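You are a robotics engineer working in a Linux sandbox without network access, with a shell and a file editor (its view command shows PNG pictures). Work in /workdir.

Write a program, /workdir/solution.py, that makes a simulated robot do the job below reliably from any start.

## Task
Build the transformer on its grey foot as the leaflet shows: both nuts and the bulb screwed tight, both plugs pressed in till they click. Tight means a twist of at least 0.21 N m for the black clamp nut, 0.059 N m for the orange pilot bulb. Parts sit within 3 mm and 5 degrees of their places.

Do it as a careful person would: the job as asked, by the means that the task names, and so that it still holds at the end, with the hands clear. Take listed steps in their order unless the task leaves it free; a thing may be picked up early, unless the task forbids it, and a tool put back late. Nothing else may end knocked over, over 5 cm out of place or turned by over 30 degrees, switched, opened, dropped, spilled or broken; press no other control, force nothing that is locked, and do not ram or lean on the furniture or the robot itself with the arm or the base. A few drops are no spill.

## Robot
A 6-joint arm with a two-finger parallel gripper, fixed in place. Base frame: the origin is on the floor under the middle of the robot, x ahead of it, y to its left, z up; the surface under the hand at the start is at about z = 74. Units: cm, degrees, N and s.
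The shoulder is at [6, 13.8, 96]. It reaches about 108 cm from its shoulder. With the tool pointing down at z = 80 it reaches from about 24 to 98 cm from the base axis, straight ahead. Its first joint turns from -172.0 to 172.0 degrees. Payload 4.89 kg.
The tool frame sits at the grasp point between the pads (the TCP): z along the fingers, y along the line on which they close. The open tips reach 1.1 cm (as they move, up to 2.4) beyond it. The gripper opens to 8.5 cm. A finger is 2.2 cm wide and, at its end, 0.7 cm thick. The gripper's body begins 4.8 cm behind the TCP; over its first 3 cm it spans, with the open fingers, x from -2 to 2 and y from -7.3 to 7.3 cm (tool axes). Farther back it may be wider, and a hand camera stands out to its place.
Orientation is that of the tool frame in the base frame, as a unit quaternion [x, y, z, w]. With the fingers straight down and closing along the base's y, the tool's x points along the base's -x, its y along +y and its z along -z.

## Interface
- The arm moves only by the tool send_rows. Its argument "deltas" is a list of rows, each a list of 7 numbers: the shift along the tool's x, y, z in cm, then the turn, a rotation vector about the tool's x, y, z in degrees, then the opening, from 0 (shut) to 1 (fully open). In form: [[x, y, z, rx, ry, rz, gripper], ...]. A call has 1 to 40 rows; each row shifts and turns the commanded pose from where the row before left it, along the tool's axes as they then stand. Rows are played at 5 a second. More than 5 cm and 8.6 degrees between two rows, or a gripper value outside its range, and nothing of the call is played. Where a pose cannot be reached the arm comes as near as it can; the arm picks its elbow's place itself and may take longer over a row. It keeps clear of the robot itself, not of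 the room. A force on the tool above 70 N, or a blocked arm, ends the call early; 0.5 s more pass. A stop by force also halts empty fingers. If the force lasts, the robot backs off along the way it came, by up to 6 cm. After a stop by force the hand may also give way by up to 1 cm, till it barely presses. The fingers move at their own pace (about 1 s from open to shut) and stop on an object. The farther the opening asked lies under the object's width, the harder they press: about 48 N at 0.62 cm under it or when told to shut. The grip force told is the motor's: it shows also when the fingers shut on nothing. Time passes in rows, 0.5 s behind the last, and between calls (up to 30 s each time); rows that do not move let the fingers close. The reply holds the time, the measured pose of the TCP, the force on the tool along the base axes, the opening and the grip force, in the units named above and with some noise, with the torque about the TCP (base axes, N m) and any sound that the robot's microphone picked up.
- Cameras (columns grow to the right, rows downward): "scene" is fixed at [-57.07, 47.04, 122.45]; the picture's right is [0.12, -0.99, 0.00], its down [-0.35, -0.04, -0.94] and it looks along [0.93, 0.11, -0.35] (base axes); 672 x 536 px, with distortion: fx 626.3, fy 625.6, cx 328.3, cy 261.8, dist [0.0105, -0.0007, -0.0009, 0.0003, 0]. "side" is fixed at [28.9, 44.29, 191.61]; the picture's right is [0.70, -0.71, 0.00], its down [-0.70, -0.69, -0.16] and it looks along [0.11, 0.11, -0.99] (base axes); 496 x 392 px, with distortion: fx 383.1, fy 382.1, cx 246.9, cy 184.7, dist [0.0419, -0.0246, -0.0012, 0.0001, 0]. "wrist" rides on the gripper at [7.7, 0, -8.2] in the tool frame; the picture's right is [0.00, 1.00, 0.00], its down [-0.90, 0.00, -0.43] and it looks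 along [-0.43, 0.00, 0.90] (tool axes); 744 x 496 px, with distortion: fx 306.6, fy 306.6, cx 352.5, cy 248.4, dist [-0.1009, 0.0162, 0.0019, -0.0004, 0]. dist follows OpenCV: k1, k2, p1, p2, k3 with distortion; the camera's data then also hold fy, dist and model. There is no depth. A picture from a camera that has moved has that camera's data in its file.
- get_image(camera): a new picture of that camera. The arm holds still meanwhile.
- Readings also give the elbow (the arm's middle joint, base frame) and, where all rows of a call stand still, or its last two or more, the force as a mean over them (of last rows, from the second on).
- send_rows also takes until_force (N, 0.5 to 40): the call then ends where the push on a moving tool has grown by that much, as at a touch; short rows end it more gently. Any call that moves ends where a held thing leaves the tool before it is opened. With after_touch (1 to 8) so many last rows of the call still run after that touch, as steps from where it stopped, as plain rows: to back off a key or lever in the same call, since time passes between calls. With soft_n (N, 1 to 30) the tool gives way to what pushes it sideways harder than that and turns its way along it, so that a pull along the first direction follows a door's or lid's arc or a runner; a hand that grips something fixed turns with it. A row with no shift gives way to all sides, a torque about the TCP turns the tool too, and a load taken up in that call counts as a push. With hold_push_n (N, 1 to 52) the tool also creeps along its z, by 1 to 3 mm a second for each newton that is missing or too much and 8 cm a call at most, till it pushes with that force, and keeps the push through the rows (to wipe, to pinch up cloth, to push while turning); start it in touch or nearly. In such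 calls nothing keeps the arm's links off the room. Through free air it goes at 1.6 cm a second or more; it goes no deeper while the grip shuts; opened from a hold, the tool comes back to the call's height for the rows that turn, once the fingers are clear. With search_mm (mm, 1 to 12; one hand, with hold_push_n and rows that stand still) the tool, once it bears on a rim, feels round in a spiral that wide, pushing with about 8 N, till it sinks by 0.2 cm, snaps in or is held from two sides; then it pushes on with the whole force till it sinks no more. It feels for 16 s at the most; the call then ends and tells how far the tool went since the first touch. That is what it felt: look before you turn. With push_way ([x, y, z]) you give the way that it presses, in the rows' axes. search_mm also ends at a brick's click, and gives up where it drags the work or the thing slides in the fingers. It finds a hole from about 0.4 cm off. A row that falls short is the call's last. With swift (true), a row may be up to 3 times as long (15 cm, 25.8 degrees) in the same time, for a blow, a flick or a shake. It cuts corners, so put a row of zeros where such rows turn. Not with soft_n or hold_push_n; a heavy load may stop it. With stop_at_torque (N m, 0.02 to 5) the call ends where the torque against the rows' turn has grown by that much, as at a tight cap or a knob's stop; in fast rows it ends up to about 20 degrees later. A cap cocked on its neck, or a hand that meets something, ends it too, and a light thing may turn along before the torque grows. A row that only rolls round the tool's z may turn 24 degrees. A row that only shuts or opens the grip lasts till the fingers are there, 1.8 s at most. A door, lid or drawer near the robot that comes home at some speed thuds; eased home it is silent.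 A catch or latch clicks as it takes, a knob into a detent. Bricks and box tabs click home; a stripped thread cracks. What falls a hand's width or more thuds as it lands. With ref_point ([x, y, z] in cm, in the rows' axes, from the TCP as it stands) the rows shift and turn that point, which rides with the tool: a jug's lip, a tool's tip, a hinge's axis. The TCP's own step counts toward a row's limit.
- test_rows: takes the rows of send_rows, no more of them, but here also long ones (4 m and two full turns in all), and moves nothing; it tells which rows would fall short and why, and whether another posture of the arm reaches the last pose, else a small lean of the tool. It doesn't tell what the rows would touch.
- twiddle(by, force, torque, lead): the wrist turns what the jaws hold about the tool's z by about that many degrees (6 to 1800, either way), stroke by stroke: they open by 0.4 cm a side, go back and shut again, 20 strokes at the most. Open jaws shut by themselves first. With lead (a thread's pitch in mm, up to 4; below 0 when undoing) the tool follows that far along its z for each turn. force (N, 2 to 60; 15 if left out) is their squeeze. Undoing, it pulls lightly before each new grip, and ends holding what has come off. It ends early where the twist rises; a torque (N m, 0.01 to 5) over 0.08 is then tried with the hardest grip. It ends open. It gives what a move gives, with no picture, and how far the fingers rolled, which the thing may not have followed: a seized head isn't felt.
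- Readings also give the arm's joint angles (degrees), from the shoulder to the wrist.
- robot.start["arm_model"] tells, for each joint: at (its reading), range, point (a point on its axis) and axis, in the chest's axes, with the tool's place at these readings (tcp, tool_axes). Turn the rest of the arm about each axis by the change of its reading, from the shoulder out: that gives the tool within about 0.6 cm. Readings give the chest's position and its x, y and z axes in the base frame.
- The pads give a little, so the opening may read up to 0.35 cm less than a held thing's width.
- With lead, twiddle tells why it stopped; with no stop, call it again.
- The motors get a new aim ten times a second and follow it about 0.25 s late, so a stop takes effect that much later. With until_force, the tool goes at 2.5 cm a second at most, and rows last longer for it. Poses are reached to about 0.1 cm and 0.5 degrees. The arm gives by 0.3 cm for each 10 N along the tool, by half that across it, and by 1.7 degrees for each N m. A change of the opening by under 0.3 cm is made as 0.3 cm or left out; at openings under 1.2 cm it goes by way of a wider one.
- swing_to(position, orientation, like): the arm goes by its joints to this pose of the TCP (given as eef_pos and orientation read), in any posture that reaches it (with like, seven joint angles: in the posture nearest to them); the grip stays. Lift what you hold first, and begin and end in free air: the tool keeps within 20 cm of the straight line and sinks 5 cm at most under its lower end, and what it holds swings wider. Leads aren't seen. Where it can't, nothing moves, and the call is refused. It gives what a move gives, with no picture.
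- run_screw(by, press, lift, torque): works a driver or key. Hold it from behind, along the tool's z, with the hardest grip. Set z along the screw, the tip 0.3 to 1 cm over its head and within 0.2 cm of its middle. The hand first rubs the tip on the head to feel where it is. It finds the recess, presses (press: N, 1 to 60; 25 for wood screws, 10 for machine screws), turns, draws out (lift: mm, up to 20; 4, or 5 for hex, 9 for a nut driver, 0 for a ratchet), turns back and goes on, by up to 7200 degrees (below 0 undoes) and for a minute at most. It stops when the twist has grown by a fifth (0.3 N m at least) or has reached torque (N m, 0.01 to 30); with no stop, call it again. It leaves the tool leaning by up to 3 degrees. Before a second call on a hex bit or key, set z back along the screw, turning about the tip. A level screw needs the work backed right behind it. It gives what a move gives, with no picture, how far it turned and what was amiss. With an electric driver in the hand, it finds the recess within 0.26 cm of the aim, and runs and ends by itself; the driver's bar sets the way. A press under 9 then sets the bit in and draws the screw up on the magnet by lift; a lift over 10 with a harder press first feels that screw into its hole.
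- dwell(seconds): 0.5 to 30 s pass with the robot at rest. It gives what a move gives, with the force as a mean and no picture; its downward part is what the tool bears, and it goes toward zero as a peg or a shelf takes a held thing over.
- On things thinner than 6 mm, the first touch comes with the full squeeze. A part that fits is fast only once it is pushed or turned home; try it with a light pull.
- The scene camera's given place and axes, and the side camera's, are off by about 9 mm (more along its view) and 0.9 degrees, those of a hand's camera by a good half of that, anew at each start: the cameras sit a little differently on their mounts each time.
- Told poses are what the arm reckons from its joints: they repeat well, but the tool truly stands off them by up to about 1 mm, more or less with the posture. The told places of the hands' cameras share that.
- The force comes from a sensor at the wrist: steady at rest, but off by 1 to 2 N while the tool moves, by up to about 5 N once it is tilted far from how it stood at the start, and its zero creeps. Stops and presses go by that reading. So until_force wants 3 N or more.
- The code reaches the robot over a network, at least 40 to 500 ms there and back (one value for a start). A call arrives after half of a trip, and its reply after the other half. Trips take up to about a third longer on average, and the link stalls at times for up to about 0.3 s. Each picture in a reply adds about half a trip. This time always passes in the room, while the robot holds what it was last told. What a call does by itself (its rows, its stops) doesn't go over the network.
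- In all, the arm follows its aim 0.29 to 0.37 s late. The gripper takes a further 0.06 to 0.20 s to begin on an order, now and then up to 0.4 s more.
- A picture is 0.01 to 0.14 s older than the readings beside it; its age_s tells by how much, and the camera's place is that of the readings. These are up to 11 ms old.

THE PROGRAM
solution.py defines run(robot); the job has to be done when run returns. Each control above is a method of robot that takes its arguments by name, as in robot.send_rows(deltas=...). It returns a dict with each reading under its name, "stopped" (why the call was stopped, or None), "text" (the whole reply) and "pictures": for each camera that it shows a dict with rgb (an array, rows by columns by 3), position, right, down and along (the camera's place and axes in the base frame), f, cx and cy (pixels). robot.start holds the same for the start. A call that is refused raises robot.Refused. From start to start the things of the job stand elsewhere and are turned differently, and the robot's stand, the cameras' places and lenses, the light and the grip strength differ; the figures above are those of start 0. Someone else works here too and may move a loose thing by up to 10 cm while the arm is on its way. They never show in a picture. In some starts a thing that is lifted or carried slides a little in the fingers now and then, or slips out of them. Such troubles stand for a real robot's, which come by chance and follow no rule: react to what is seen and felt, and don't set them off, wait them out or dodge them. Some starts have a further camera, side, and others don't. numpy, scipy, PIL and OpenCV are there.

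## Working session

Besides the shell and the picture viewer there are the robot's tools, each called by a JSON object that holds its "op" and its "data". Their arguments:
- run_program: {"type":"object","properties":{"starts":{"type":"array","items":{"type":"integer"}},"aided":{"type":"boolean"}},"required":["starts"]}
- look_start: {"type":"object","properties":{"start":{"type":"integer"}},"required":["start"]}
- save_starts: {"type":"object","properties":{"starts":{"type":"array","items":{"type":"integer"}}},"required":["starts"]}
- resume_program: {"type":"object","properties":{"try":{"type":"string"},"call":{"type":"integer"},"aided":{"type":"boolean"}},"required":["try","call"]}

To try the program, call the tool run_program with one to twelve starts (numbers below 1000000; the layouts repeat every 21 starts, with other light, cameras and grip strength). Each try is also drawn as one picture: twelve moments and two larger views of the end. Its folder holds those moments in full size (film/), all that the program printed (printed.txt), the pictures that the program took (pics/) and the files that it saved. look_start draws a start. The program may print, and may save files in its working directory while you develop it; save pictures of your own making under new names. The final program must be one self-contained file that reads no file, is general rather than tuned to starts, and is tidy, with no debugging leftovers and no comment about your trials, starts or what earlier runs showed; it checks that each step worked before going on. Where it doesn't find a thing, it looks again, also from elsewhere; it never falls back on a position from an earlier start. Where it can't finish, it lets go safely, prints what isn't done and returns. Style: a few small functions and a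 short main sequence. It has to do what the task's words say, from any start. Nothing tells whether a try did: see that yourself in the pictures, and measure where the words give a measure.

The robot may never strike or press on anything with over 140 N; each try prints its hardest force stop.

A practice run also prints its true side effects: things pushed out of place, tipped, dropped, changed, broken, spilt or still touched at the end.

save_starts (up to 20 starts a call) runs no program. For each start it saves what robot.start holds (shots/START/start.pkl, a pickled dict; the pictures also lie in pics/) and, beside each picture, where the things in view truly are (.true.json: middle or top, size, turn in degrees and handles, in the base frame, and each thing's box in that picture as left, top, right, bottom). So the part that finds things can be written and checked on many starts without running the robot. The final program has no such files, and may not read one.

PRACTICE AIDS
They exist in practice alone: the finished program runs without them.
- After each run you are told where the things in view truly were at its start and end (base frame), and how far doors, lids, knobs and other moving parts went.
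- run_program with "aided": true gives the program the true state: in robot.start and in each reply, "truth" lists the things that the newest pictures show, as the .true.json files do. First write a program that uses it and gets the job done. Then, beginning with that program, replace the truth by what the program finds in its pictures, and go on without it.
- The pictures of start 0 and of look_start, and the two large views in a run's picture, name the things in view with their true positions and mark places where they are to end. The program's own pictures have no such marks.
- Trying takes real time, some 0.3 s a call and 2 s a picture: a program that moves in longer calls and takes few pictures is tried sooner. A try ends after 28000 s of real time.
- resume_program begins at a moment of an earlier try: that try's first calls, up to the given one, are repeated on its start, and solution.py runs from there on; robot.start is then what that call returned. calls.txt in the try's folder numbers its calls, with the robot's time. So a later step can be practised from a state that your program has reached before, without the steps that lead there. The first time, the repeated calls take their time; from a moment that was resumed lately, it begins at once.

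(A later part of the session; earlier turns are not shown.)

```bash
cd /workdir && cat src/i_job*
```

```text
from h_cell import *

# ---------------------------------------------------------------- the steps of the job

STILL = [[0] * 6]
LOOSE = 0.8     # how much wider than a thing the fingers open to let it go


@dataclass
class Plan:
    grasp: Grasp
    start: np.ndarray
    goal: np.ndarray
    base: Thing             # what the thing is set into; None for the bare bench
    way: list               # to the start


def choose(cell, thing, target):
    """The best plan that the arm can carry out: straight into the target, or else to where the thing can be gripped anew."""
    obstacles, board = cell.obstacles(thing), cell.boards[1]
    seats = [target.pose @ thing.seat] if target is thing.base else []
    stands = [board.pose @ T for T in thing.stands if not raised(thing)]
    spot = free_spot(obstacles, cell.leaflet.pose, thing.pose[:3, 3])
    for base, choices in ((target, plans(thing, [thing.pose], seats, thing.lean, obstacles)),
                          (board, plans(thing, [thing.pose], stands, MOST_LEAN, obstacles)),
                          (None, detours(thing, spot, seats + stands, obstacles)), (None, fetches(thing, spot, obstacles))):
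        for grasp, start, goal in itertools.islice(choices, 10):
            way = cell.way_to(start @ grasp.pose @ shift(z=-APPROACH), grasp.opening)
            if way:
                return Plan(grasp, start, goal, base, way)
    thing.missed = ()
    raise Trouble(f"there is no way to take the {thing.name}")


def approach(cell, thing, views, plan):
    """Brings the open hand before a thing; tells whether the thing still shows there."""
    cell.arm.set_fingers(plan.grasp.opening)
    cell.arm.go(*plan.way, rest=2)
    thing.pose, view = plan.start, cell.look()
    share = cell.refit(thing, [*views, view]), cell.refit(thing, [view], np.full(6, 1e-3))
    g = plan.grasp; print("take", thing.name, "shift", np.array(gap(plan.start, thing.pose)), np.array(share), "lean", slant(-(plan.start @ g.pose)[:3, 2]).round(), "grasp", g.pose[:3, 3], g.pose[:3, 1], g.pose[:3, 2], round(g.opening, 1), plan.base and plan.base.name)  # dbg
    return share[1] > 0.45 * share[0]


def take(cell, thing, grasp):
    """Grips the thing before the hand and lifts it."""
    arm, tool = cell.arm, settled(thing) @ grasp.pose
    tool = tool @ turn(y=turn_between(tool, arm.pose)[1])
    thing.missed += (tool[:3, 3],)
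    arm.go(tool @ shift(z=-3), rest=2)
    arm.move(tool, until_force=8, rest=2)
    if gap(arm.pose, tool)[0] > 0.3:
        raise Trouble(f"the hand does not get at the {thing.name}")
    off = inv(settled(thing) @ grasp.pose) @ arm.pose
    arm.set_fingers(max(grasp.width - thing.squeeze, 0))
    if not arm.grips() or abs(arm.width - grasp.width + 0.1) > 0.35:
        raise Trouble(f"the fingers missed the {thing.name}")
    cell.held, cell.felt, thing.missed = thing, np.zeros(3), ()
    cell.gripped = cell.in_hand = inv(grasp.pose @ shift(off[0, 3], 0, off[2, 3]) @ turn(y=turn_between(np.eye(4), off)[1]))
    lift(cell)


def lift(cell):
    arm, thing = cell.arm, cell.held
    arm.go(moved(arm.pose, UP * (2.5 + thing.entry * raised(thing))), pace=0.3)


def sight_held(cell, view):
    """Measures how the held thing sits in the fingers; tells whether it seems to have slid."""
    thing, tool, blockers, slid = cell.held, view.tool, cell.obstacles()[1:], False
    T, share = best_fit(thing.shape, [tool @ cell.gripped], [view], (0.02, 0.02, 0.02, 0.2, 0.3, 0.2), blockers, tool[:3, :3])
    if share < 0.65:
        middle = shift(*apply(cell.gripped, thing.shape.middle))
        guesses = [tool @ middle @ shift(x, 0, z) @ turn(y=angle) @ inv(middle) @ cell.gripped
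                   for x in (0, -0.5, 0.5) for z in (0, -0.4, 0.5, 1) for angle in (0, -20, -8, 8, 20)]
        wide = best_fit(thing.shape, guesses, [view], (0.1, 0.02, 0.1, 0.2, 1.5, 0.2), blockers, tool[:3, :3])
        print("   slid?", round(share, 2), round(wide[1], 2))  # dbg
        if wide[1] > share + 0.15:
            (T, share), slid = wide, True
            cell.gripped, cell.felt = inv(tool) @ T, np.zeros(3)
    print("   held", (inv(tool) @ T)[:3, 3] + cell.felt - cell.in_hand[:3, 3], turn_between(np.eye(4), inv(tool) @ T @ inv(cell.in_hand)), round(share, 2))  # dbg
    if share < 0.35 or not cell.arm.grips():
        raise Trouble(f"the {thing.name} has slipped in the fingers")
    cell.in_hand = moved(inv(tool) @ T, cell.felt)
    return slid


def feel_held(cell, rim, sideways):
    """One view hardly tells how far along the line of sight the held thing is; a touch on the rim beside its seat does."""
    arm, thing = cell.arm, cell.held
    tools = np.array([moved(rim, side * 0.65 * sideways) for side in (-1, 1)])
    tool = tools[room_for(tools, hand_points(round(arm.width, 1)), cell.obstacles()).argmax()]
    arm.go(moved(tool, 1.3 * UP), pace=0.3, rest=2)
    if arm.move(moved(tool, -UP), pace=0.025, until_force=4, rest=0) or not arm.grips():
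        raise Trouble(f"the {thing.name} does not touch where it should")
    sight, up = unit(apply(cell.in_hand, thing.shape.middle) - MOUNT[:3, 3]), arm.pose[2, :3]
    way = 16 * (sight @ up) * sight + up
    step = way / (way @ up) * (tool[2, 3] - arm.pose[2, 3])
    print("   felt", step)  # dbg
    cell.felt, cell.in_hand = cell.felt + step, moved(cell.in_hand, step)
    arm.go(moved(arm.pose, 0.8 * UP), pace=0.3, rest=0)


def sight_base(cell, base, view):
    """Measures where the thing under the held one stands. The foot is known better than one view tells; a board slides easily."""
    blockers = cell.obstacles(base)[1:] + [(cell.held.shape, view.tool @ cell.in_hand)]
    B, share = best_fit(base.shape, [base.pose], [view], (0.02, 0.02, 0.01, 0.05, 0.05, 0.5), blockers)
    if base in cell.boards and share < 0.6:
        wide = best_fit(base.shape, around(base.pose, 1), [view], (1, 1, 0.01, 0.05, 0.05, 2), blockers, reaches=(14, 9, 6, 4, 3, 2, 1.5))
        B, share = max((B, share), wide, key=lambda found: found[1])
    print("      base", B[:3, 3] - base.pose[:3, 3], turn_between(base.pose, B), round(share, 2))  # dbg
    if base is not cell.foot:
        base.pose = B


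def push_down(arm, rows, force=12, **options):
    arm.play(rows, hold_push_n=force, push_way=(-arm.pose[2, :3]).tolist(), **options)


def insert(cell, thing, plan):
    """Sets the held thing into its seat or stand, feeling for the opening where it meets a rim."""
    arm, base = cell.arm, plan.base
    on_base, rise = inv(base.pose) @ plan.goal, thing.rise * (base is thing.base)

    def tool(height):
        return moved(base.pose @ on_base, height * UP) @ inv(cell.in_hand)

    def height():
        return (arm.pose @ cell.in_hand)[2, 3] - (base.pose @ on_base)[2, 3] - rise

    cell.travel(tool(thing.entry + 2))
    for attempt in range(3):
        for above in (0.8, 0.4):
            view = cell.look()
            slid = sight_held(cell, view)
            sight_base(cell, base, view)
            if room_for(np.array([tool(rise), tool(thing.entry)]), hand_points(plan.grasp.width + LOOSE), cell.obstacles()).min() < -0.6:
                raise Trouble(f"the {thing.name} sits awry in the fingers")
            if slid or thing.name == "bulb" and above > 0.5:
                feel_held(cell, tool(thing.entry), base.pose[:3, 1])
            arm.go(tool(thing.entry + above), pace=0.3, rest=2)
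        if arm.move(tool(rise - 0.7), pace=0.05, until_force=7, rest=0) or not arm.grips():
            raise Trouble(f"the {thing.name} does not meet the {base.name}")
        print("down to", height().round(2))  # dbg
        if height() > 0.2 and thing.entry > 1:
            push_down(arm, STILL * 3, search_mm=3 + attempt)
            print("searched to", height().round(2))  # dbg
        if 0.25 < height() < thing.entry - rise - 0.2:
            tip = apply(inv(arm.pose), apply(base.pose @ on_base, (0, 0, 0)) + UP * (height() + rise + thing.shape.corners[:, 2].min()))
            push_down(arm, [[0, 0, 0, 0, way, 0] for way in [1] * 4 + [-1] * 8 + [1] * 4], ref_point=tip.tolist())
            print("rocked to", height().round(2))  # dbg
        if -0.4 - rise < height() < 0.3:
            return
        arm.go(moved(arm.pose, UP * (thing.entry + 2 + attempt - rise - height())), pace=0.2, rest=2)
    raise Trouble(f"the {thing.name} does not go in")


def put_down(cell, goal):
    """Lowers the held thing onto the bench."""
    tool = goal @ inv(cell.in_hand)
    cell.travel(moved(tool, 2.5 * UP))
    cell.arm.move(moved(tool, -UP), pace=0.08, until_force=5, rest=0)


def let_go(cell, opening):
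    arm = cell.arm
    if cell.held:
        cell.held.pose, cell.held = arm.pose @ cell.in_hand, None
    arm.set_fingers(opening)
    arm.move(arm.pose @ shift(z=-APPROACH), pace=0.4, rest=2)


def place(cell, thing, target):
    """Brings a loose part into its seat or stand, gripping it anew on the way where it has to."""
    doubted = np.eye(4)
    for _ in range(8):
        views = cell.locate(thing)
        plan = choose(cell, thing, target)
        if not approach(cell, thing, views, plan) and gap(doubted, plan.start)[0] > 0.5:
            doubted = plan.start
            continue
        take(cell, thing, plan.grasp)
        if plan.base:
            insert(cell, thing, plan)
        else:
            put_down(cell, plan.goal)
        let_go(cell, plan.grasp.width + LOOSE)
        if plan.base is target:
            return
    raise Trouble(f"the {thing.name} can't be gripped so that it goes in")


def stand_over(cell, thing, tips, opening, rolls=(0, 90, 180, 270)):
    """Brings the upright hand over a thing's axis; gives the tool's pose with the finger tips at that height on it."""
    arm, top = cell.arm, apply(thing.pose, (0, 0, tips)) + UP * (1.1 + 0.94 * finger_drop(opening))
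    tools = np.array([pose(top) @ turn(z=bearing(thing.pose[:3, 0]) + roll) @ turn(y=180) for roll in rolls])
    tools = tools[np.argsort(np.abs(joints_for(tools)[:, 5]) / 180 - room_for(tools, hand_points(opening), cell.obstacles(thing)).clip(-9, 0.5) * 4)]
    arm.set_fingers(opening)
    cell.travel(tools[0] @ shift(z=-4))
    cell.look()
    arm.go(tools[0] @ shift(z=-2), rest=2)
    return tools[0]


def press(cell, plug):
    """Presses a plug with the shut finger tips, ever harder, till it clicks. The arm's give turns depth into force."""
    arm, tool = cell.arm, stand_over(cell, plug, plug.shape.corners[:, 2].max(), 0)
    arm.move(tool @ shift(z=0.5), pace=0.1, until_force=5, rest=0)
    touch = arm.pose
    for depth in (1.5, 1.9, 2.3):
        arm.move(touch @ shift(z=depth), touch, pace=0.04)
        if "snap" in str(arm.reading.get("heard")):
            break
    arm.go(touch @ shift(z=-APPROACH), pace=0.4, rest=2)


def tighten(arm, thing, width):
    """Turns on in small steps until the wrist measures well over the twist asked for; gives the twist."""
    arm.set_fingers(arm.width)
    zero, twist = arm.reading["torque"][2], 0
    arm.set_fingers(max(width - 1.5 * thing.squeeze, 0))
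    for _ in range(12):
        if twist > 1.35 * thing.torque + 0.015 or not arm.play([[0, 0, 0, 0, 0, 1.5], *STILL]):
            break
        twist = arm.reading["torque"][2] - zero
    print("   twist", round(twist, 3), _)  # dbg
    return twist


def screw(cell, thing):
    """Turns a nut or the bulb down until it is tight."""
    arm, (middle, _, width) = cell.arm, thing.grips[0]
    arm.go(stand_over(cell, thing, middle[2] - 0.45, width + 1.2), until_force=8, rest=2)
    for _ in range(6):
        if arm.call("twiddle", by=1080, force=20, torque=1.35 * thing.torque, lead=1.2)["stopped"]:
            break
    twist = tighten(arm, thing, width)
    let_go(cell, width + 1.2)
    if twist < 1.2 * thing.torque:
        raise Trouble(f"the {thing.name} did not come tight")


def sits(cell, thing, rise):
    """Whether two views show the thing in its seat, at most so much above it."""
    seat = thing.base.pose @ thing.seat
    if thing.pose is None or np.linalg.norm(apply(thing.pose, thing.shape.middle) - apply(seat, thing.shape.middle)) > 2:
        return False
    views = [cell.look()]
    views.append(cell.look_at(apply(seat, thing.shape.middle), 17 + thing.shape.radius, views, thing))
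    share = cell.refit(thing, views, (0.2, 0.2, 0.2, 2, 2, 3))
    thing.pose = min((thing.pose @ twin for twin in thing.twins), key=lambda T: gap(T, seat)[1])
    off = apply(thing.pose, thing.shape.middle) - apply(seat, thing.shape.middle)
    print("sits", thing.name, off @ seat[:3, :3], turn_between(seat, thing.pose), round(share, 2))  # dbg
    angle = slant(thing.pose[:3, 2]) / 2 if thing.torque else gap(thing.pose, seat)[1]
    play = 0.25 + rise / 4 if thing.entry > 1 else 0.17
    return share > 0.58 and np.hypot(*off[:2]) < play and off[2] < rise + 0.22 and angle < 4 + 4 * rise


def nominal(thing):
    return nominal(thing.base) @ thing.seat if thing.base else thing.pose


def straighten(cell, thing):
    """A coil has play round its leg; a grip on what it carries, just where that belongs, turns it straight."""
    (middle, _, width), link = thing.grips[0], thing
    while link.base.base:
        link.pose, link = nominal(link), link.base
    cell.arm.go(stand_over(cell, thing, middle[2] - 0.2, width + 1.4, (90, 270)), until_force=8, rest=2)
    cell.arm.set_fingers(width - 0.3)
    let_go(cell, width + LOOSE)


def mount(cell, thing):
    """One step of the leaflet."""
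    if not sits(cell, thing, thing.rise):
        place(cell, thing, thing.base)
        if not sits(cell, thing, thing.rise):
            raise Trouble(f"the {thing.name} does not sit in its place")
    if thing.rise:
        (screw if thing.torque else press)(cell, thing)
        thing.pose = moved(thing.pose, UP * ((thing.base.pose @ thing.seat)[2, 3] - thing.pose[2, 3]))
        if not sits(cell, thing, 0):
            raise Trouble(f"the {thing.name} is not home")
    print("off nominal", (inv(nominal(thing)) @ thing.pose)[:3, 3])  # dbg
    if thing.stands and np.hypot(*(thing.pose - nominal(thing))[:2, 3]) > 0.15:
        straighten(cell, thing)
        if not sits(cell, thing, 0):
            raise Trouble(f"the {thing.name} is not home")
    thing.built = True


def draw_back(cell, rise):
    """Lifts the hand out of a tight place, and then on to where it has more room."""
    arm = cell.arm
    arm.move(moved(arm.pose, rise * UP), pace=0.2, until_force=25)
    inward = bearing(SHOULDER - arm.pose[:3, 3])
    tools = np.array([moved(arm.pose, up * UP + pull * heading(inward + way))
                      for up in (0, 4) for pull in (0, 4) for way in (0, -60, 60)])
    arm.move(tools[room_for(tools, cell.points(), cell.obstacles()).argmax()], pace=0.2, until_force=10)


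def set_aside(cell):
    """Lays the held thing on a bare place, however it sits in the fingers."""
    arm, thing, obstacles = cell.arm, cell.held, cell.obstacles()
    draw_back(cell, thing.entry + 2)
    grasp, spot = Grasp(inv(cell.in_hand), round(arm.width, 1), 0, 0), free_spot(obstacles, cell.leaflet.pose, arm.pose[:3, 3])
    places = np.array([resting(thing, up, spot, yaw) @ twin for up in thing.rests for yaw in range(0, 360, 30) for twin in thing.twins])
    for _, i in holds(grasp, places, MOST_LEAN):
        if room_for(places[[i]] @ grasp.pose, hand_points(grasp.width), obstacles)[0] > 0:
            return put_down(cell, places[i])
    tool = pose(spot + 12 * UP) @ turn(z=bearing(spot - SHOULDER)) @ turn(y=180)
    put_down(cell, moved(tool, UP * (BENCH - lowest(tool[None], cell.points())[0])) @ cell.in_hand)


def recover(cell):
    """Empties the hand and draws it back after a step has failed."""
    arm, thing = cell.arm, cell.held
    if thing and arm.grips():
        try:
            set_aside(cell)
        except Trouble:
            arm.move(moved(arm.pose, UP * (BENCH - arm.pose[2, 3])), pace=0.1, until_force=6, rest=0)
    if thing and not arm.grips():
        cell.held, thing.pose = None, resting(thing, thing.rests[0], np.r_[arm.pose[:2, 3], BENCH], 0)
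    let_go(cell, min(arm.width + 1.2 * arm.grips(), OPEN))
    draw_back(cell, 1)


def park(cell, bulb):
    """Stands the bulb in its stand, where it can't roll away."""
    if not raised(bulb):
        place(cell, bulb, cell.boards[1])
    cell.locate(bulb)
    if not raised(bulb):
        raise Trouble("the bulb is not in its stand")


def persist(cell, step, thing, tries=6):
    """Tries a step until it has worked; after a failure it looks at what may have changed. Tells whether it has."""
    for thing.failures in range(tries):
        try:
            if thing.failures:
                cell.follow(cell.foot)
                if thing.stands:
                    cell.follow(cell.boards[1])
            if thing.failures in (2, 4):
                cell.survey()
            step(cell, thing)
            return True
        except Trouble as trouble:
            print(f"! Trouble: {trouble}.")
            recover(cell)
    return False


def run(robot):
    cell = Cell(robot)
    home = cell.arm.pose
    try:
        cell.survey(cell.find_furniture())
        persist(cell, park, cell.parts[-1], tries=3)
        all(persist(cell, mount, thing) for thing in cell.parts)
        cell.travel(home)
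    except (Trouble, robot.Refused) as trouble:
        print(f"Stopped: {trouble}.")
        with suppress(Trouble, robot.Refused):
            recover(cell)
    missing = [part.name for part in cell.parts if not part.built]
    print(f"Not mounted: {', '.join(missing)}." if missing else "The transformer is built.")
```

```bash
cd /workdir && cat build.py; echo ----; cat dev/cfg.py; echo ----; cat dev/devrun.py; echo ----; cat dev/sum.py; echo ---; cat dev/ed.py; cat src/header.txt
```

```text
# build.py final|dev : writes solution.py
import sys,glob,re
if sys.argv[1]=='dev':
    open('/workdir/solution.py','w').write("import sys; sys.path.insert(0,'/workdir/dev')\nfrom devrun import run\n"); sys.exit()
out=open('/workdir/src/header.txt').read()
for f in sorted(glob.glob('/workdir/src/?_*.py')):
    s=re.sub(r'^from [a-i]_\w+ import \*\n','\n',open(f).read())
    out+=s
out=''.join(l for l in out.splitlines(True) if not l.rstrip().endswith('# dbg')).replace('"! Trouble','"Trouble')
open('/workdir/solution.py','w').write(out)
----
from i_job import *
import i_job
RESUME=('024_start4',379)
QUICK=True   # nuts are set on but not screwed
def job(cell,mark):
    if not cell.parts[0].built or not raised(cell.parts[-1]):
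        mark('park')
        persist(cell,park,cell.parts[-1],tries=2)
    for p in cell.parts:
        if p.built: continue
        mark(p.name)
        if not persist(cell,set_nut if QUICK and p.name=='nut' else mount,p,tries=3): print('! GAVE UP',p.name); break
def set_nut(cell,p):
    if not sits(cell,p,p.rise):
        place(cell,p,p.base)
        if not sits(cell,p,p.rise): raise Trouble('nut does not sit')
    p.built=True
----
import sys,traceback; sys.path.insert(0,'/workdir/dev')
from logged import *
from i_job import *
def state(cell): return dict(fix=cell.fix,poses=[(t.pose,t.built) for t in (cell.foot,*cell.parts,cell.leaflet,*cell.boards)],in_hand=cell.in_hand,gripped=cell.gripped,held=cell.held and cell.parts.index(cell.held),opening=cell.arm.opening,mounts=cell.arm.mounts[:20],error=cell.arm.error)
def restore(cell,S):
    cell.fix=S['fix']; cell.gripped=cell.in_hand=S.get('in_hand'); cell.felt=np.zeros(3); cell.held=None if S.get('held') is None else cell.parts[S['held']]; cell.arm.opening=S.get('opening',8.5)
    cell.arm.mounts=list(S.get('mounts',[MOUNT]*20)); cell.arm.error=S.get('error',np.eye(4))
    for t,(p,b) in zip((cell.foot,*cell.parts,cell.leaflet,*cell.boards),S['poses']): t.pose,t.built=p,b
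def run(robot):
    import cfg
    robot=Logged(robot); cell=Cell(robot); states={}; t0=time.time()
    robot.state=lambda:state(cell)
    def mark(name): robot.tag=name; states[robot.n]=state(cell); print('==',name,robot.n,'t=%.0f'%(time.time()-t0))
    try:
        if robot.start['clock']>1:
            restore(cell,load(cfg.RESUME[0])['states'][cfg.RESUME[1]]); robot.n=cfg.RESUME[1]
        else: cell.survey(cell.find_furniture()); print('found',*(f'{p.name} {apply(p.pose,p.shape.middle).round(1) if p.pose is not None else None};' for p in (cell.foot,*cell.parts,cell.leaflet,*cell.boards)))
        cfg.job(cell,mark)
        mark('end')
    except Exception as e: traceback.print_exc(file=sys.stdout); print('!',repr(e))
    robot.save(states=states)
----
# sum.py PREFIX: one compact line per step of each run
import sys,glob,re,numpy as np
for d in sorted(glob.glob(f'/workdir/runs/{sys.argv[1]}*')):
    out=d.split('/')[-1]+':'; t=''
    for l in open(d+'/log.txt'):
        l=l.rstrip(); w=l.split()
        if l.startswith('=='): out+=f" | {l[3:7].strip()}@{w[-2]}"; t=w[-1]
        elif l.startswith('take'): out+=' '+{'None':'B','board':'S'}.get(w[-1],'')+'L'+re.search(r'lean (\d+)',l)[1]
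        elif l.startswith('down to'): out+=f' d{float(w[-1]):.1f}' if abs(float(w[-1]))>.22 else ''
        elif l.startswith('drag'): out+=' DRAG'
        elif l.startswith('searched'): out+=f' s{float(w[-1]):.1f}'
        elif l.startswith('rocked'): out+=f' r{float(w[-1]):.1f}'
        elif l.startswith('   slid'): out+=' slid' if float(w[2])>float(w[1])+.15 else f' low{w[1]}'
        elif l.startswith('   felt'): out+=' f'+re.findall(r'-?\d+\.\d*',l)[2]
        elif l.startswith('off nominal'): v=np.hypot(*map(float,re.findall(r'-?\d+\.\d*',l)[:2])); out+=f' OFF{v:.2f}'*int(v>.15)
        elif l.startswith('   twist'): out+=f' T{w[1]}'
        elif l.startswith('locate'):
            v=[float(x) for x in re.findall(r'-?\d+\.\d*',l)]
            if len(v)<4 or v[0]<.45 or max(map(abs,v[1:]))>1: out+=f' ({l[7:]})'
        elif l.startswith(('follow','!','No view')): out+=f'\n      [{l[:100]}]'
        elif 'heard' in l and "'snap'" not in l: out+=' HEARD'+l.split("'heard':")[1][:20]
    print(out,t)
---
def sub(path, a, b):
    path='/workdir/'+path; s=open(path).read(); assert s.count(a)==1,(path,a,s.count(a)); open(path,'w').write(s.replace(a,b))
def between(path,a,b,new):
    path='/workdir/'+path; s=open(path).read(); i=s.index(a); j=s.index(b,i) if b else len(s); open(path,'w').write(s[:i]+new+s[j:])
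A,B,C,D,E,F,G,H,I=('src/'+n+'.py' for n in 'a_geometry b_shapes c_parts d_fit e_arm f_world g_find h_cell i_job'.split())
"""Builds the transformer on its foot.

The hand's camera finds the foot, the boards and the parts by matching their shapes to its pictures. Each part is
gripped, measured in the fingers, set into its seat by sight and feel, pressed or screwed home, and then checked.
"""
```

```bash
cd /workdir && cat src/h_cell.py src/e_arm.py
```

```text
from g_find import *

# ---------------------------------------------------------------- moving and looking

CLEAREST = ["blue coil", "red coil", "plug", "bulb", "saddle", "nut", "bar", "holder", "core", "yoke"]


def raised(thing):
    """Whether a thing is held up by a seat or a stand."""
    return thing.pose is not None and (apply(thing.pose, thing.shape.corners)[:, 2].min() > BENCH + 1.6
                                       or bool(thing.stands) and slant(thing.pose[:3, 2]) < 15)


class Cell:
    """The robot and what it knows of the things around it."""

    def __init__(self, robot):
        self.arm = Arm(robot)
        self.foot, self.parts = make_kit()
        self.leaflet, *self.boards = make_furniture()
        self.fix = np.eye(4)        # how the hand's camera is off its told place
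        self.held = None
        self.gripped = self.in_hand = None      # its pose in the tool's axes: as it looks in pictures, and as it is taken to be
        self.felt = np.zeros(3)                 # what a touch has added to that

    def things(self, *skip):
        return [t for t in (self.foot, *self.parts, *self.boards) if t.pose is not None and t not in (self.held, *skip)]

    def obstacles(self, *skip):
        room = [] if self.leaflet.pose is None else [(ROOM, self.leaflet.pose)]
        return room + [(t.shape, t.pose) for t in self.things(*skip)]

    def points(self, opening=None):
        """The points that ride with the tool."""
        hand = hand_points(round(self.arm.width if opening is None else opening, 1))
        return np.vstack([hand, load_points(self.held, inv(self.in_hand))]) if self.held else hand

    def way_to(self, goal, opening=None):
        tallest = max([2 * p.shape.half[2] for p in self.parts if not p.built and p is not self.held], default=0)
        return route(self.arm.pose, goal, self.points(opening), self.obstacles(), BENCH + 1.5 + tallest)

    def travel(self, goal):
        way = self.way_to(goal)
        if way is None:
            raise Trouble("no free way")
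        self.arm.go(*way, rest=2)

    def look(self):
        picture = self.arm.picture()
        return View(picture, self.arm.pose, self.arm.width, self.fix)

    def look_at(self, point, distance, earlier=(), target=None):
        """Takes a picture of a point, from another side than the earlier views."""
        point = np.r_[point[:2], max(point[2], BENCH + 0.5)]
        for farther, blockers in (*((farther, self.obstacles(target)) for farther in (0, 7, 16)), (7, ())):
            tools = viewpoints(point, distance + farther, self.arm.pose, earlier)
            for tool in tools[room_for(tools, self.points(), self.obstacles()) > 1.5][:25]:
                way = not hidden(point + UP, tool, blockers) and self.way_to(tool)
                if way:
                    self.arm.go(*way, rest=2)
                    return self.look()
        raise Trouble("no place to look from")

    def clues(self, views, *skip):
        """What the views show besides the known things."""
        known = [(ROOM, self.leaflet.pose), *((t.shape, t.pose) for t in self.things(*skip, *self.boards))]
        ground = plane(self.leaflet.pose, range(-50, 60, 2), range(-54, 6, 2)).reshape(-1, 3)
        return [Clues(view, ground, known) for view in views], known

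    def spot_furniture(self, views, ahead):
        """Places the boards, the leaflet behind them and the foot between them."""
        ground = np.array([apply(ahead, r * heading(b)) for r in range(45, 76, 2) for b in range(-45, 46, 2)])
        known = []

        def spot(thing, grid, least, **options):
            merit, T = find(thing, [Clues(view, ground, known) for view in views], grid, known, **options)
            if merit < least:
                raise Trouble(f"the {thing.name} is not to be seen")
            known.append((thing.shape, T))
            return pose((*T[:2, 3], BENCH)) @ turn(z=bearing(T[:3, 0]))

        planks = [spot(board, plane(ahead, range(25, 110), range(-70, 70)), 0.25) for board in self.boards]
        left, right = sorted(planks, key=lambda T: -(inv(ahead) @ T)[1, 3])
        yaw = bearing(right[:3, 3] - left[:3, 3])
        between = pose((left[:3, 3] + right[:3, 3]) / 2) @ turn(z=yaw)
        for board, T in zip(self.boards, (left, right)):
            board.pose = T @ turn(z=180 * (T[:3, 0] @ between[:3, 0] < 0))
        self.leaflet.pose = spot(self.leaflet, plane(between, range(-10, 11), range(15, 36)), 0.06, yaws=(yaw - 15, yaw + 15))
        self.foot.pose = spot(self.foot, plane(between, range(-25, 26), range(-25, 20)), 0.2)

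    def find_furniture(self):
        """Finds the leaflet, the foot and the boards; the foot also shows how the camera sits on the hand."""
        ahead = pose((*SHOULDER[:2], BENCH)) @ turn(z=work_bearing(self.arm.robot.start["pictures"]["scene"]))
        views = []
        for sides in ((28, 0, -28), (-45, -14, 14, 45)):
            for side in sides:
                self.travel(ahead @ turn(z=side) @ shift(52, 0, 30) @ turn(y=160))
                views.append(self.look())
            try:
                self.spot_furniture(views, ahead)
                break
            except Trouble:
                if len(views) > 3:
                    raise
        close = []
        for distances in ((30, 30, 30, 22, 22), (36, 26, 26)):
            for distance in distances:
                close.append(self.look_at(self.foot.pose[:3, 3] + 4 * UP, distance, close[-3:], self.foot))
            self.foot.pose, share, fix = calibrate(self.foot, self.clues(close, self.foot)[0])
            self.fix = self.fix @ fix
            for view in views:
                view.pose = view.pose @ fix
            if share > 0.55:
                break
        else:
            raise Trouble("the views of the foot do not agree")
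        views += close
        for thing in (self.leaflet, *self.boards):
            thing.pose = best_fit(thing.shape, around(thing.pose, 1.5), views, (2, 2, 0.03, 0.1, 0.1, 3),
                                  self.obstacles(thing)[1:], reaches=(8, 5, 3, 2))[0]
        return views

    def seek(self, thing, views, grid, count):
        """Looks for a loose part beside the known things, or else on the foot; gives how sure it is, and the pose."""
        clues, known = self.clues(views, thing)
        found = find(thing, clues, grid, known, count)
        if found[0] < 0.3:
            merit, T = find(thing, self.clues(views, thing, self.foot)[0], grid + 1.8 * UP, self.obstacles(thing), count)
            found = (merit, T) if merit > 0.45 else found
        return found

    def survey(self, views=()):
        """Looks over the whole bench for the loose parts."""
        views, wanted = list(views), [p for p in self.parts if not p.built and not raised(p)]
        for x, y in ((-15, -45), (-45, -45), (-42, -15), (-15, -15), (15, -15), (42, -15), (45, -45), (15, -45)):
            try:
                views.append(self.look_at(apply(self.leaflet.pose, (x, y, 9)), 27, target=self.foot))
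            except Trouble as trouble:
                print(f"No view of one place: {trouble}.")
        grid = plane(self.leaflet.pose, np.arange(-62, 63, 0.7), np.arange(-58, 10, 0.7))
        for thing in wanted:
            thing.pose = None
        for thing in sorted(wanted, key=lambda t: CLEAREST.index(t.name)):
            merit, T = self.seek(thing, views, grid, 4)
            thing.pose = T if merit > 0.25 else None

    def close_ups(self, thing, farther=0, earlier=()):
        views = list(earlier)
        for _ in range(2):
            views.append(self.look_at(apply(thing.pose, thing.shape.middle), 17 + thing.shape.radius + farther, views, thing))
        return views[-2:]

    def refit(self, thing, views, spread=(0.3, 0.3, 0.3, 5, 5, 5)):
        """Corrects a thing's pose a little; gives the share of its edges that show there."""
        if thing.name == "bulb" and slant(thing.pose[:3, 2]) < 15:      # little but its glass shows, which tells no tilt
            x, y, z = apply(thing.pose, 2.2 * UP) - 2.2 * UP
            parked = z < BENCH + 1.5
            thing.pose = shift(x, y, BENCH + thing.stands[0][2, 3] if parked else z) @ turn(z=bearing(thing.pose[:3, 0]))
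            spread = np.minimum(spread, (1, 1, 0.001 if parked else 1, 0.01, 0.01, 0.01))
        thing.pose, share, _ = fit(thing.shape, thing.pose, views, spread, self.obstacles(thing)[1:], (4, 3, 2, 1.5))
        return share

    def locate(self, thing):
        """Finds a loose part anew from two sides, close up, and again if it has moved; gives the views."""
        misses, vain = 0, []
        for _ in range(8):
            if thing.pose is None or misses == 3:
                self.survey()
            if thing.pose is None:
                break
            spot, views = apply(thing.pose, thing.shape.middle), self.close_ups(thing, 9 * (misses == 1), vain[-4:])
            if raised(thing) and self.refit(thing, views) > 0.6:
                return views
            grid = plane(pose((*spot[:2], BENCH)), *[np.arange(-16, 16, 0.5)] * 2)
            merit, T = self.seek(thing, views, grid, 2)
            print("locate", thing.name, round(merit, 2), T is not None and apply(T, thing.shape.middle) - spot)  # dbg
            if merit < 0.3:
                misses, vain, thing.pose = misses + 1, vain + views, resting(thing, thing.rests[0], np.r_[spot[:2], BENCH], 0)
                continue
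            thing.pose, sunk = T, apply(T, thing.shape.corners)[:, 2].min() < BENCH - 0.35
            if not sunk and np.linalg.norm(apply(T, thing.shape.middle) - spot) < (0.6 if thing.name == "bulb" else 3):
                self.refit(thing, views)
                return views
        raise Trouble(f"the {thing.name} is not to be found")

    def follow(self, base):
        """Checks whether the foot or the board with the stands has been moved, with all that it carries."""
        before, views = base.pose, []
        for _ in range(3):
            views.append(self.look_at(apply(before, base.shape.middle), 30, views, base))
        riders = [p for p in self.parts if raised(p) and (np.abs((inv(before) @ p.pose)[:2, 3]) < base.shape.half[:2]).all()]
        blockers = [(t.shape, t.pose) for t in self.things(base)]
        if fit(base.shape, before, views, np.full(6, 0.02), blockers, (2, 1.5))[1] < 0.45:
            clues, known = self.clues(views, base, *riders)
            grid = plane(pose((*before[:2, 3], BENCH)), *[range(-14, 15)] * 2)
            merit, T = find(base, clues, grid, known, yaws=bearing(before[:3, 0]) + np.array([-50, 50]))
            print("follow", base.name, round(merit, 2), T is not None and np.array(gap(before, T)))  # dbg
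            if merit > 0.15:
                T = fit(base.shape, pose((*T[:2, 3], before[2, 3])) @ turn(z=bearing(T[:3, 0])), views, (1, 1, 0.02, 0.02, 0.02, 3), known)[0]
                for thing in (base, *riders):
                    thing.pose = T @ inv(before) @ thing.pose
from d_fit import *

# ---------------------------------------------------------------- the arm

SHOULDER = np.array([6.0, 0.0, 96.0])
UPPER_ARM, FOREARM, WRIST = 42.5, 39.2, (13.35, 10.0, 24.2)
LOWEST, HIGHEST = np.array([[-100, -90, 1, -60, 15, -168], [118, 105, 156, 265, 165, 168]])
BALLS = np.array([7.5] * 2 + [4.8] * 19)
OPEN, BENT = 8.52, 11.0      # the full opening, and the least bend that plans leave in the elbow


def upright_plane(q1):
    """Directions along and across the plane in which the arm works."""
    c, s, o = np.cos(q1), np.sin(q1), np.zeros_like(q1)
    return np.concatenate([c, s, o], -1), np.concatenate([-s, c, o], -1)


def joints_for(tools):
    """Joint angles for tool poses; the elbow reads 0 where the arm is too short."""
    x, z, wrist = tools[..., :3, 0], tools[..., :3, 2], tools[..., :3, 3] - WRIST[2] * tools[..., :3, 2] - SHOULDER
    east, north = wrist[..., :1], wrist[..., 1:2]
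    q1 = np.arctan2(north, east) - np.arcsin(np.minimum(WRIST[0] / np.hypot(east, north), 1))
    ahead, across = upright_plane(q1)
    link = unit(np.cross(z, across))
    far, high = (dot(wrist - WRIST[1] * link, axis) for axis in (ahead, UP))
    q3 = np.arccos(np.clip((far ** 2 + high ** 2 - UPPER_ARM ** 2 - FOREARM ** 2) / (2 * UPPER_ARM * FOREARM), -1, 1))
    q2 = np.arctan2(far, high) - np.arctan2(FOREARM * np.sin(q3), UPPER_ARM + FOREARM * np.cos(q3))
    q4 = q2 + q3 + np.arctan2(dot(link, UP), dot(link, ahead))
    q6 = np.arctan2(dot(x, np.cross(link, z)), -dot(x, link))
    return np.degrees(np.concatenate([q1, q2, q3, q4, np.arccos(np.clip(dot(z, across), -1, 1)), q6], -1))


def posture(joints):
    """Tool poses for rows of joint angles, and the middles of balls that cover the arm."""
    q1, q2, q3, q4, q5, q6 = np.radians(joints).T[..., None]
    ahead, across = upright_plane(q1)
    elbow = SHOULDER + UPPER_ARM * (np.sin(q2) * ahead + np.cos(q2) * UP)
    end = elbow + FOREARM * (np.sin(q2 + q3) * ahead + np.cos(q2 + q3) * UP)
    link = np.cos(q4 - q2 - q3) * ahead + np.sin(q4 - q2 - q3) * UP
    wrist = end + WRIST[0] * across + WRIST[1] * link
    z = np.cos(q5) * across + np.sin(q5) * np.cross(across, link)
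    x = np.sin(q6) * np.cross(link, z) - np.cos(q6) * link
    tools = np.tile(np.eye(4), (len(x), 1, 1))
    tools[:, :3] = np.stack([x, np.cross(z, x), z, wrist + WRIST[2] * z], -1)
    balls = [elbow + 13 * across, elbow, *(elbow + (end - elbow) * share for share in np.linspace(0.1, 1, 10)),
             *(end + step * across for step in (-2, 3, 7, 11)), *(wrist - step * link for step in (11, 7, 3, -1)), wrist - 2 * z]
    return tools, np.stack(balls, 1)


def allowed(joints):
    """Within the joints' ranges and clear of the robot's own mast."""
    return ((joints > LOWEST) & (joints < HIGHEST)).all(-1) & (joints[..., 1] > -5 - 0.27 * (102 - joints[..., 0]))


def sweep(a, b):
    """Joint angles in small steps from a to b."""
    return np.linspace(a, b, 2 + int(np.max(np.abs(b - a) / (2, 2, 3, 4, 4, 8))))


class Arm:
    def __init__(self, robot):
        self.robot, self.reading, self.opening = robot, robot.start, OPEN
        self.error, self.mounts = np.eye(4), []

    @property
    def told(self):
        return pose(self.reading["eef_pos"], Rotation.from_quat(self.reading["orientation"]).as_matrix())

    @property
    def pose(self):
        return self.told @ self.error

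    def picture(self):
        """A picture of the hand's camera. From here on the tool's pose is reckoned so that it agrees with the camera's."""
        picture = self.robot.get_image(camera="wrist")["pictures"]["wrist"]
        self.mounts.append(inv(self.told) @ camera_pose(picture))
        self.error = self.mounts[-1] @ inv(np.mean(self.mounts[:20], axis=0))
        return picture

    @property
    def width(self):
        return self.reading["gripper_width"]

    def grips(self):
        return self.width > 1 and self.reading["grip_force"] > 5

    def call(self, control, **arguments):
        self.reading = getattr(self.robot, control)(**arguments)
        return self.reading

    def rows(self, start, poses, pace=1.0):
        """Rows through the poses; at pace 1 they are as long as the robot takes them."""
        poses = [start, *poses]
        lengths = [np.max(np.divide(gap(a, b), (4.6 * pace, 8 * pace))) + 1e-6 for a, b in zip(poses, poses[1:])]
        marks = np.cumsum([0, *lengths])
        places = np.interp(np.linspace(0, marks[-1], int(marks[-1]) + 2), marks, range(len(poses)))
        path = [blend(poses[int(p)], poses[min(int(p) + 1, len(poses) - 1)], p % 1) for p in places]
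        return [[*(inv(a) @ b)[:3, 3], *turn_between(a, b)] for a, b in zip(path, path[1:])]

    def play(self, rows, **options):
        """Sends rows; tells whether all of them ran."""
        for i in range(0, len(rows), 40):
            deltas = [[*map(float, row), float(np.clip(self.opening / OPEN, 0, 1))] for row in rows[i:i + 40]]
            reading = self.call("send_rows", deltas=deltas, **options)
            if reading["stopped"] or any(key.startswith("out of reach") for key in reading):
                return False
        return True

    def move(self, *poses, pace=1.0, rest=1, **options):
        return self.play(self.rows(self.pose, poses, pace) + [[0] * 6] * rest, **options)

    def go(self, *poses, **options):
        if not self.move(*poses, **options):
            raise Trouble(f"the arm stopped on its way: {self.reading['stopped'] or 'out of reach'}")

    def set_fingers(self, opening):
        self.opening = opening
        self.play([[0] * 6] * 2)
```

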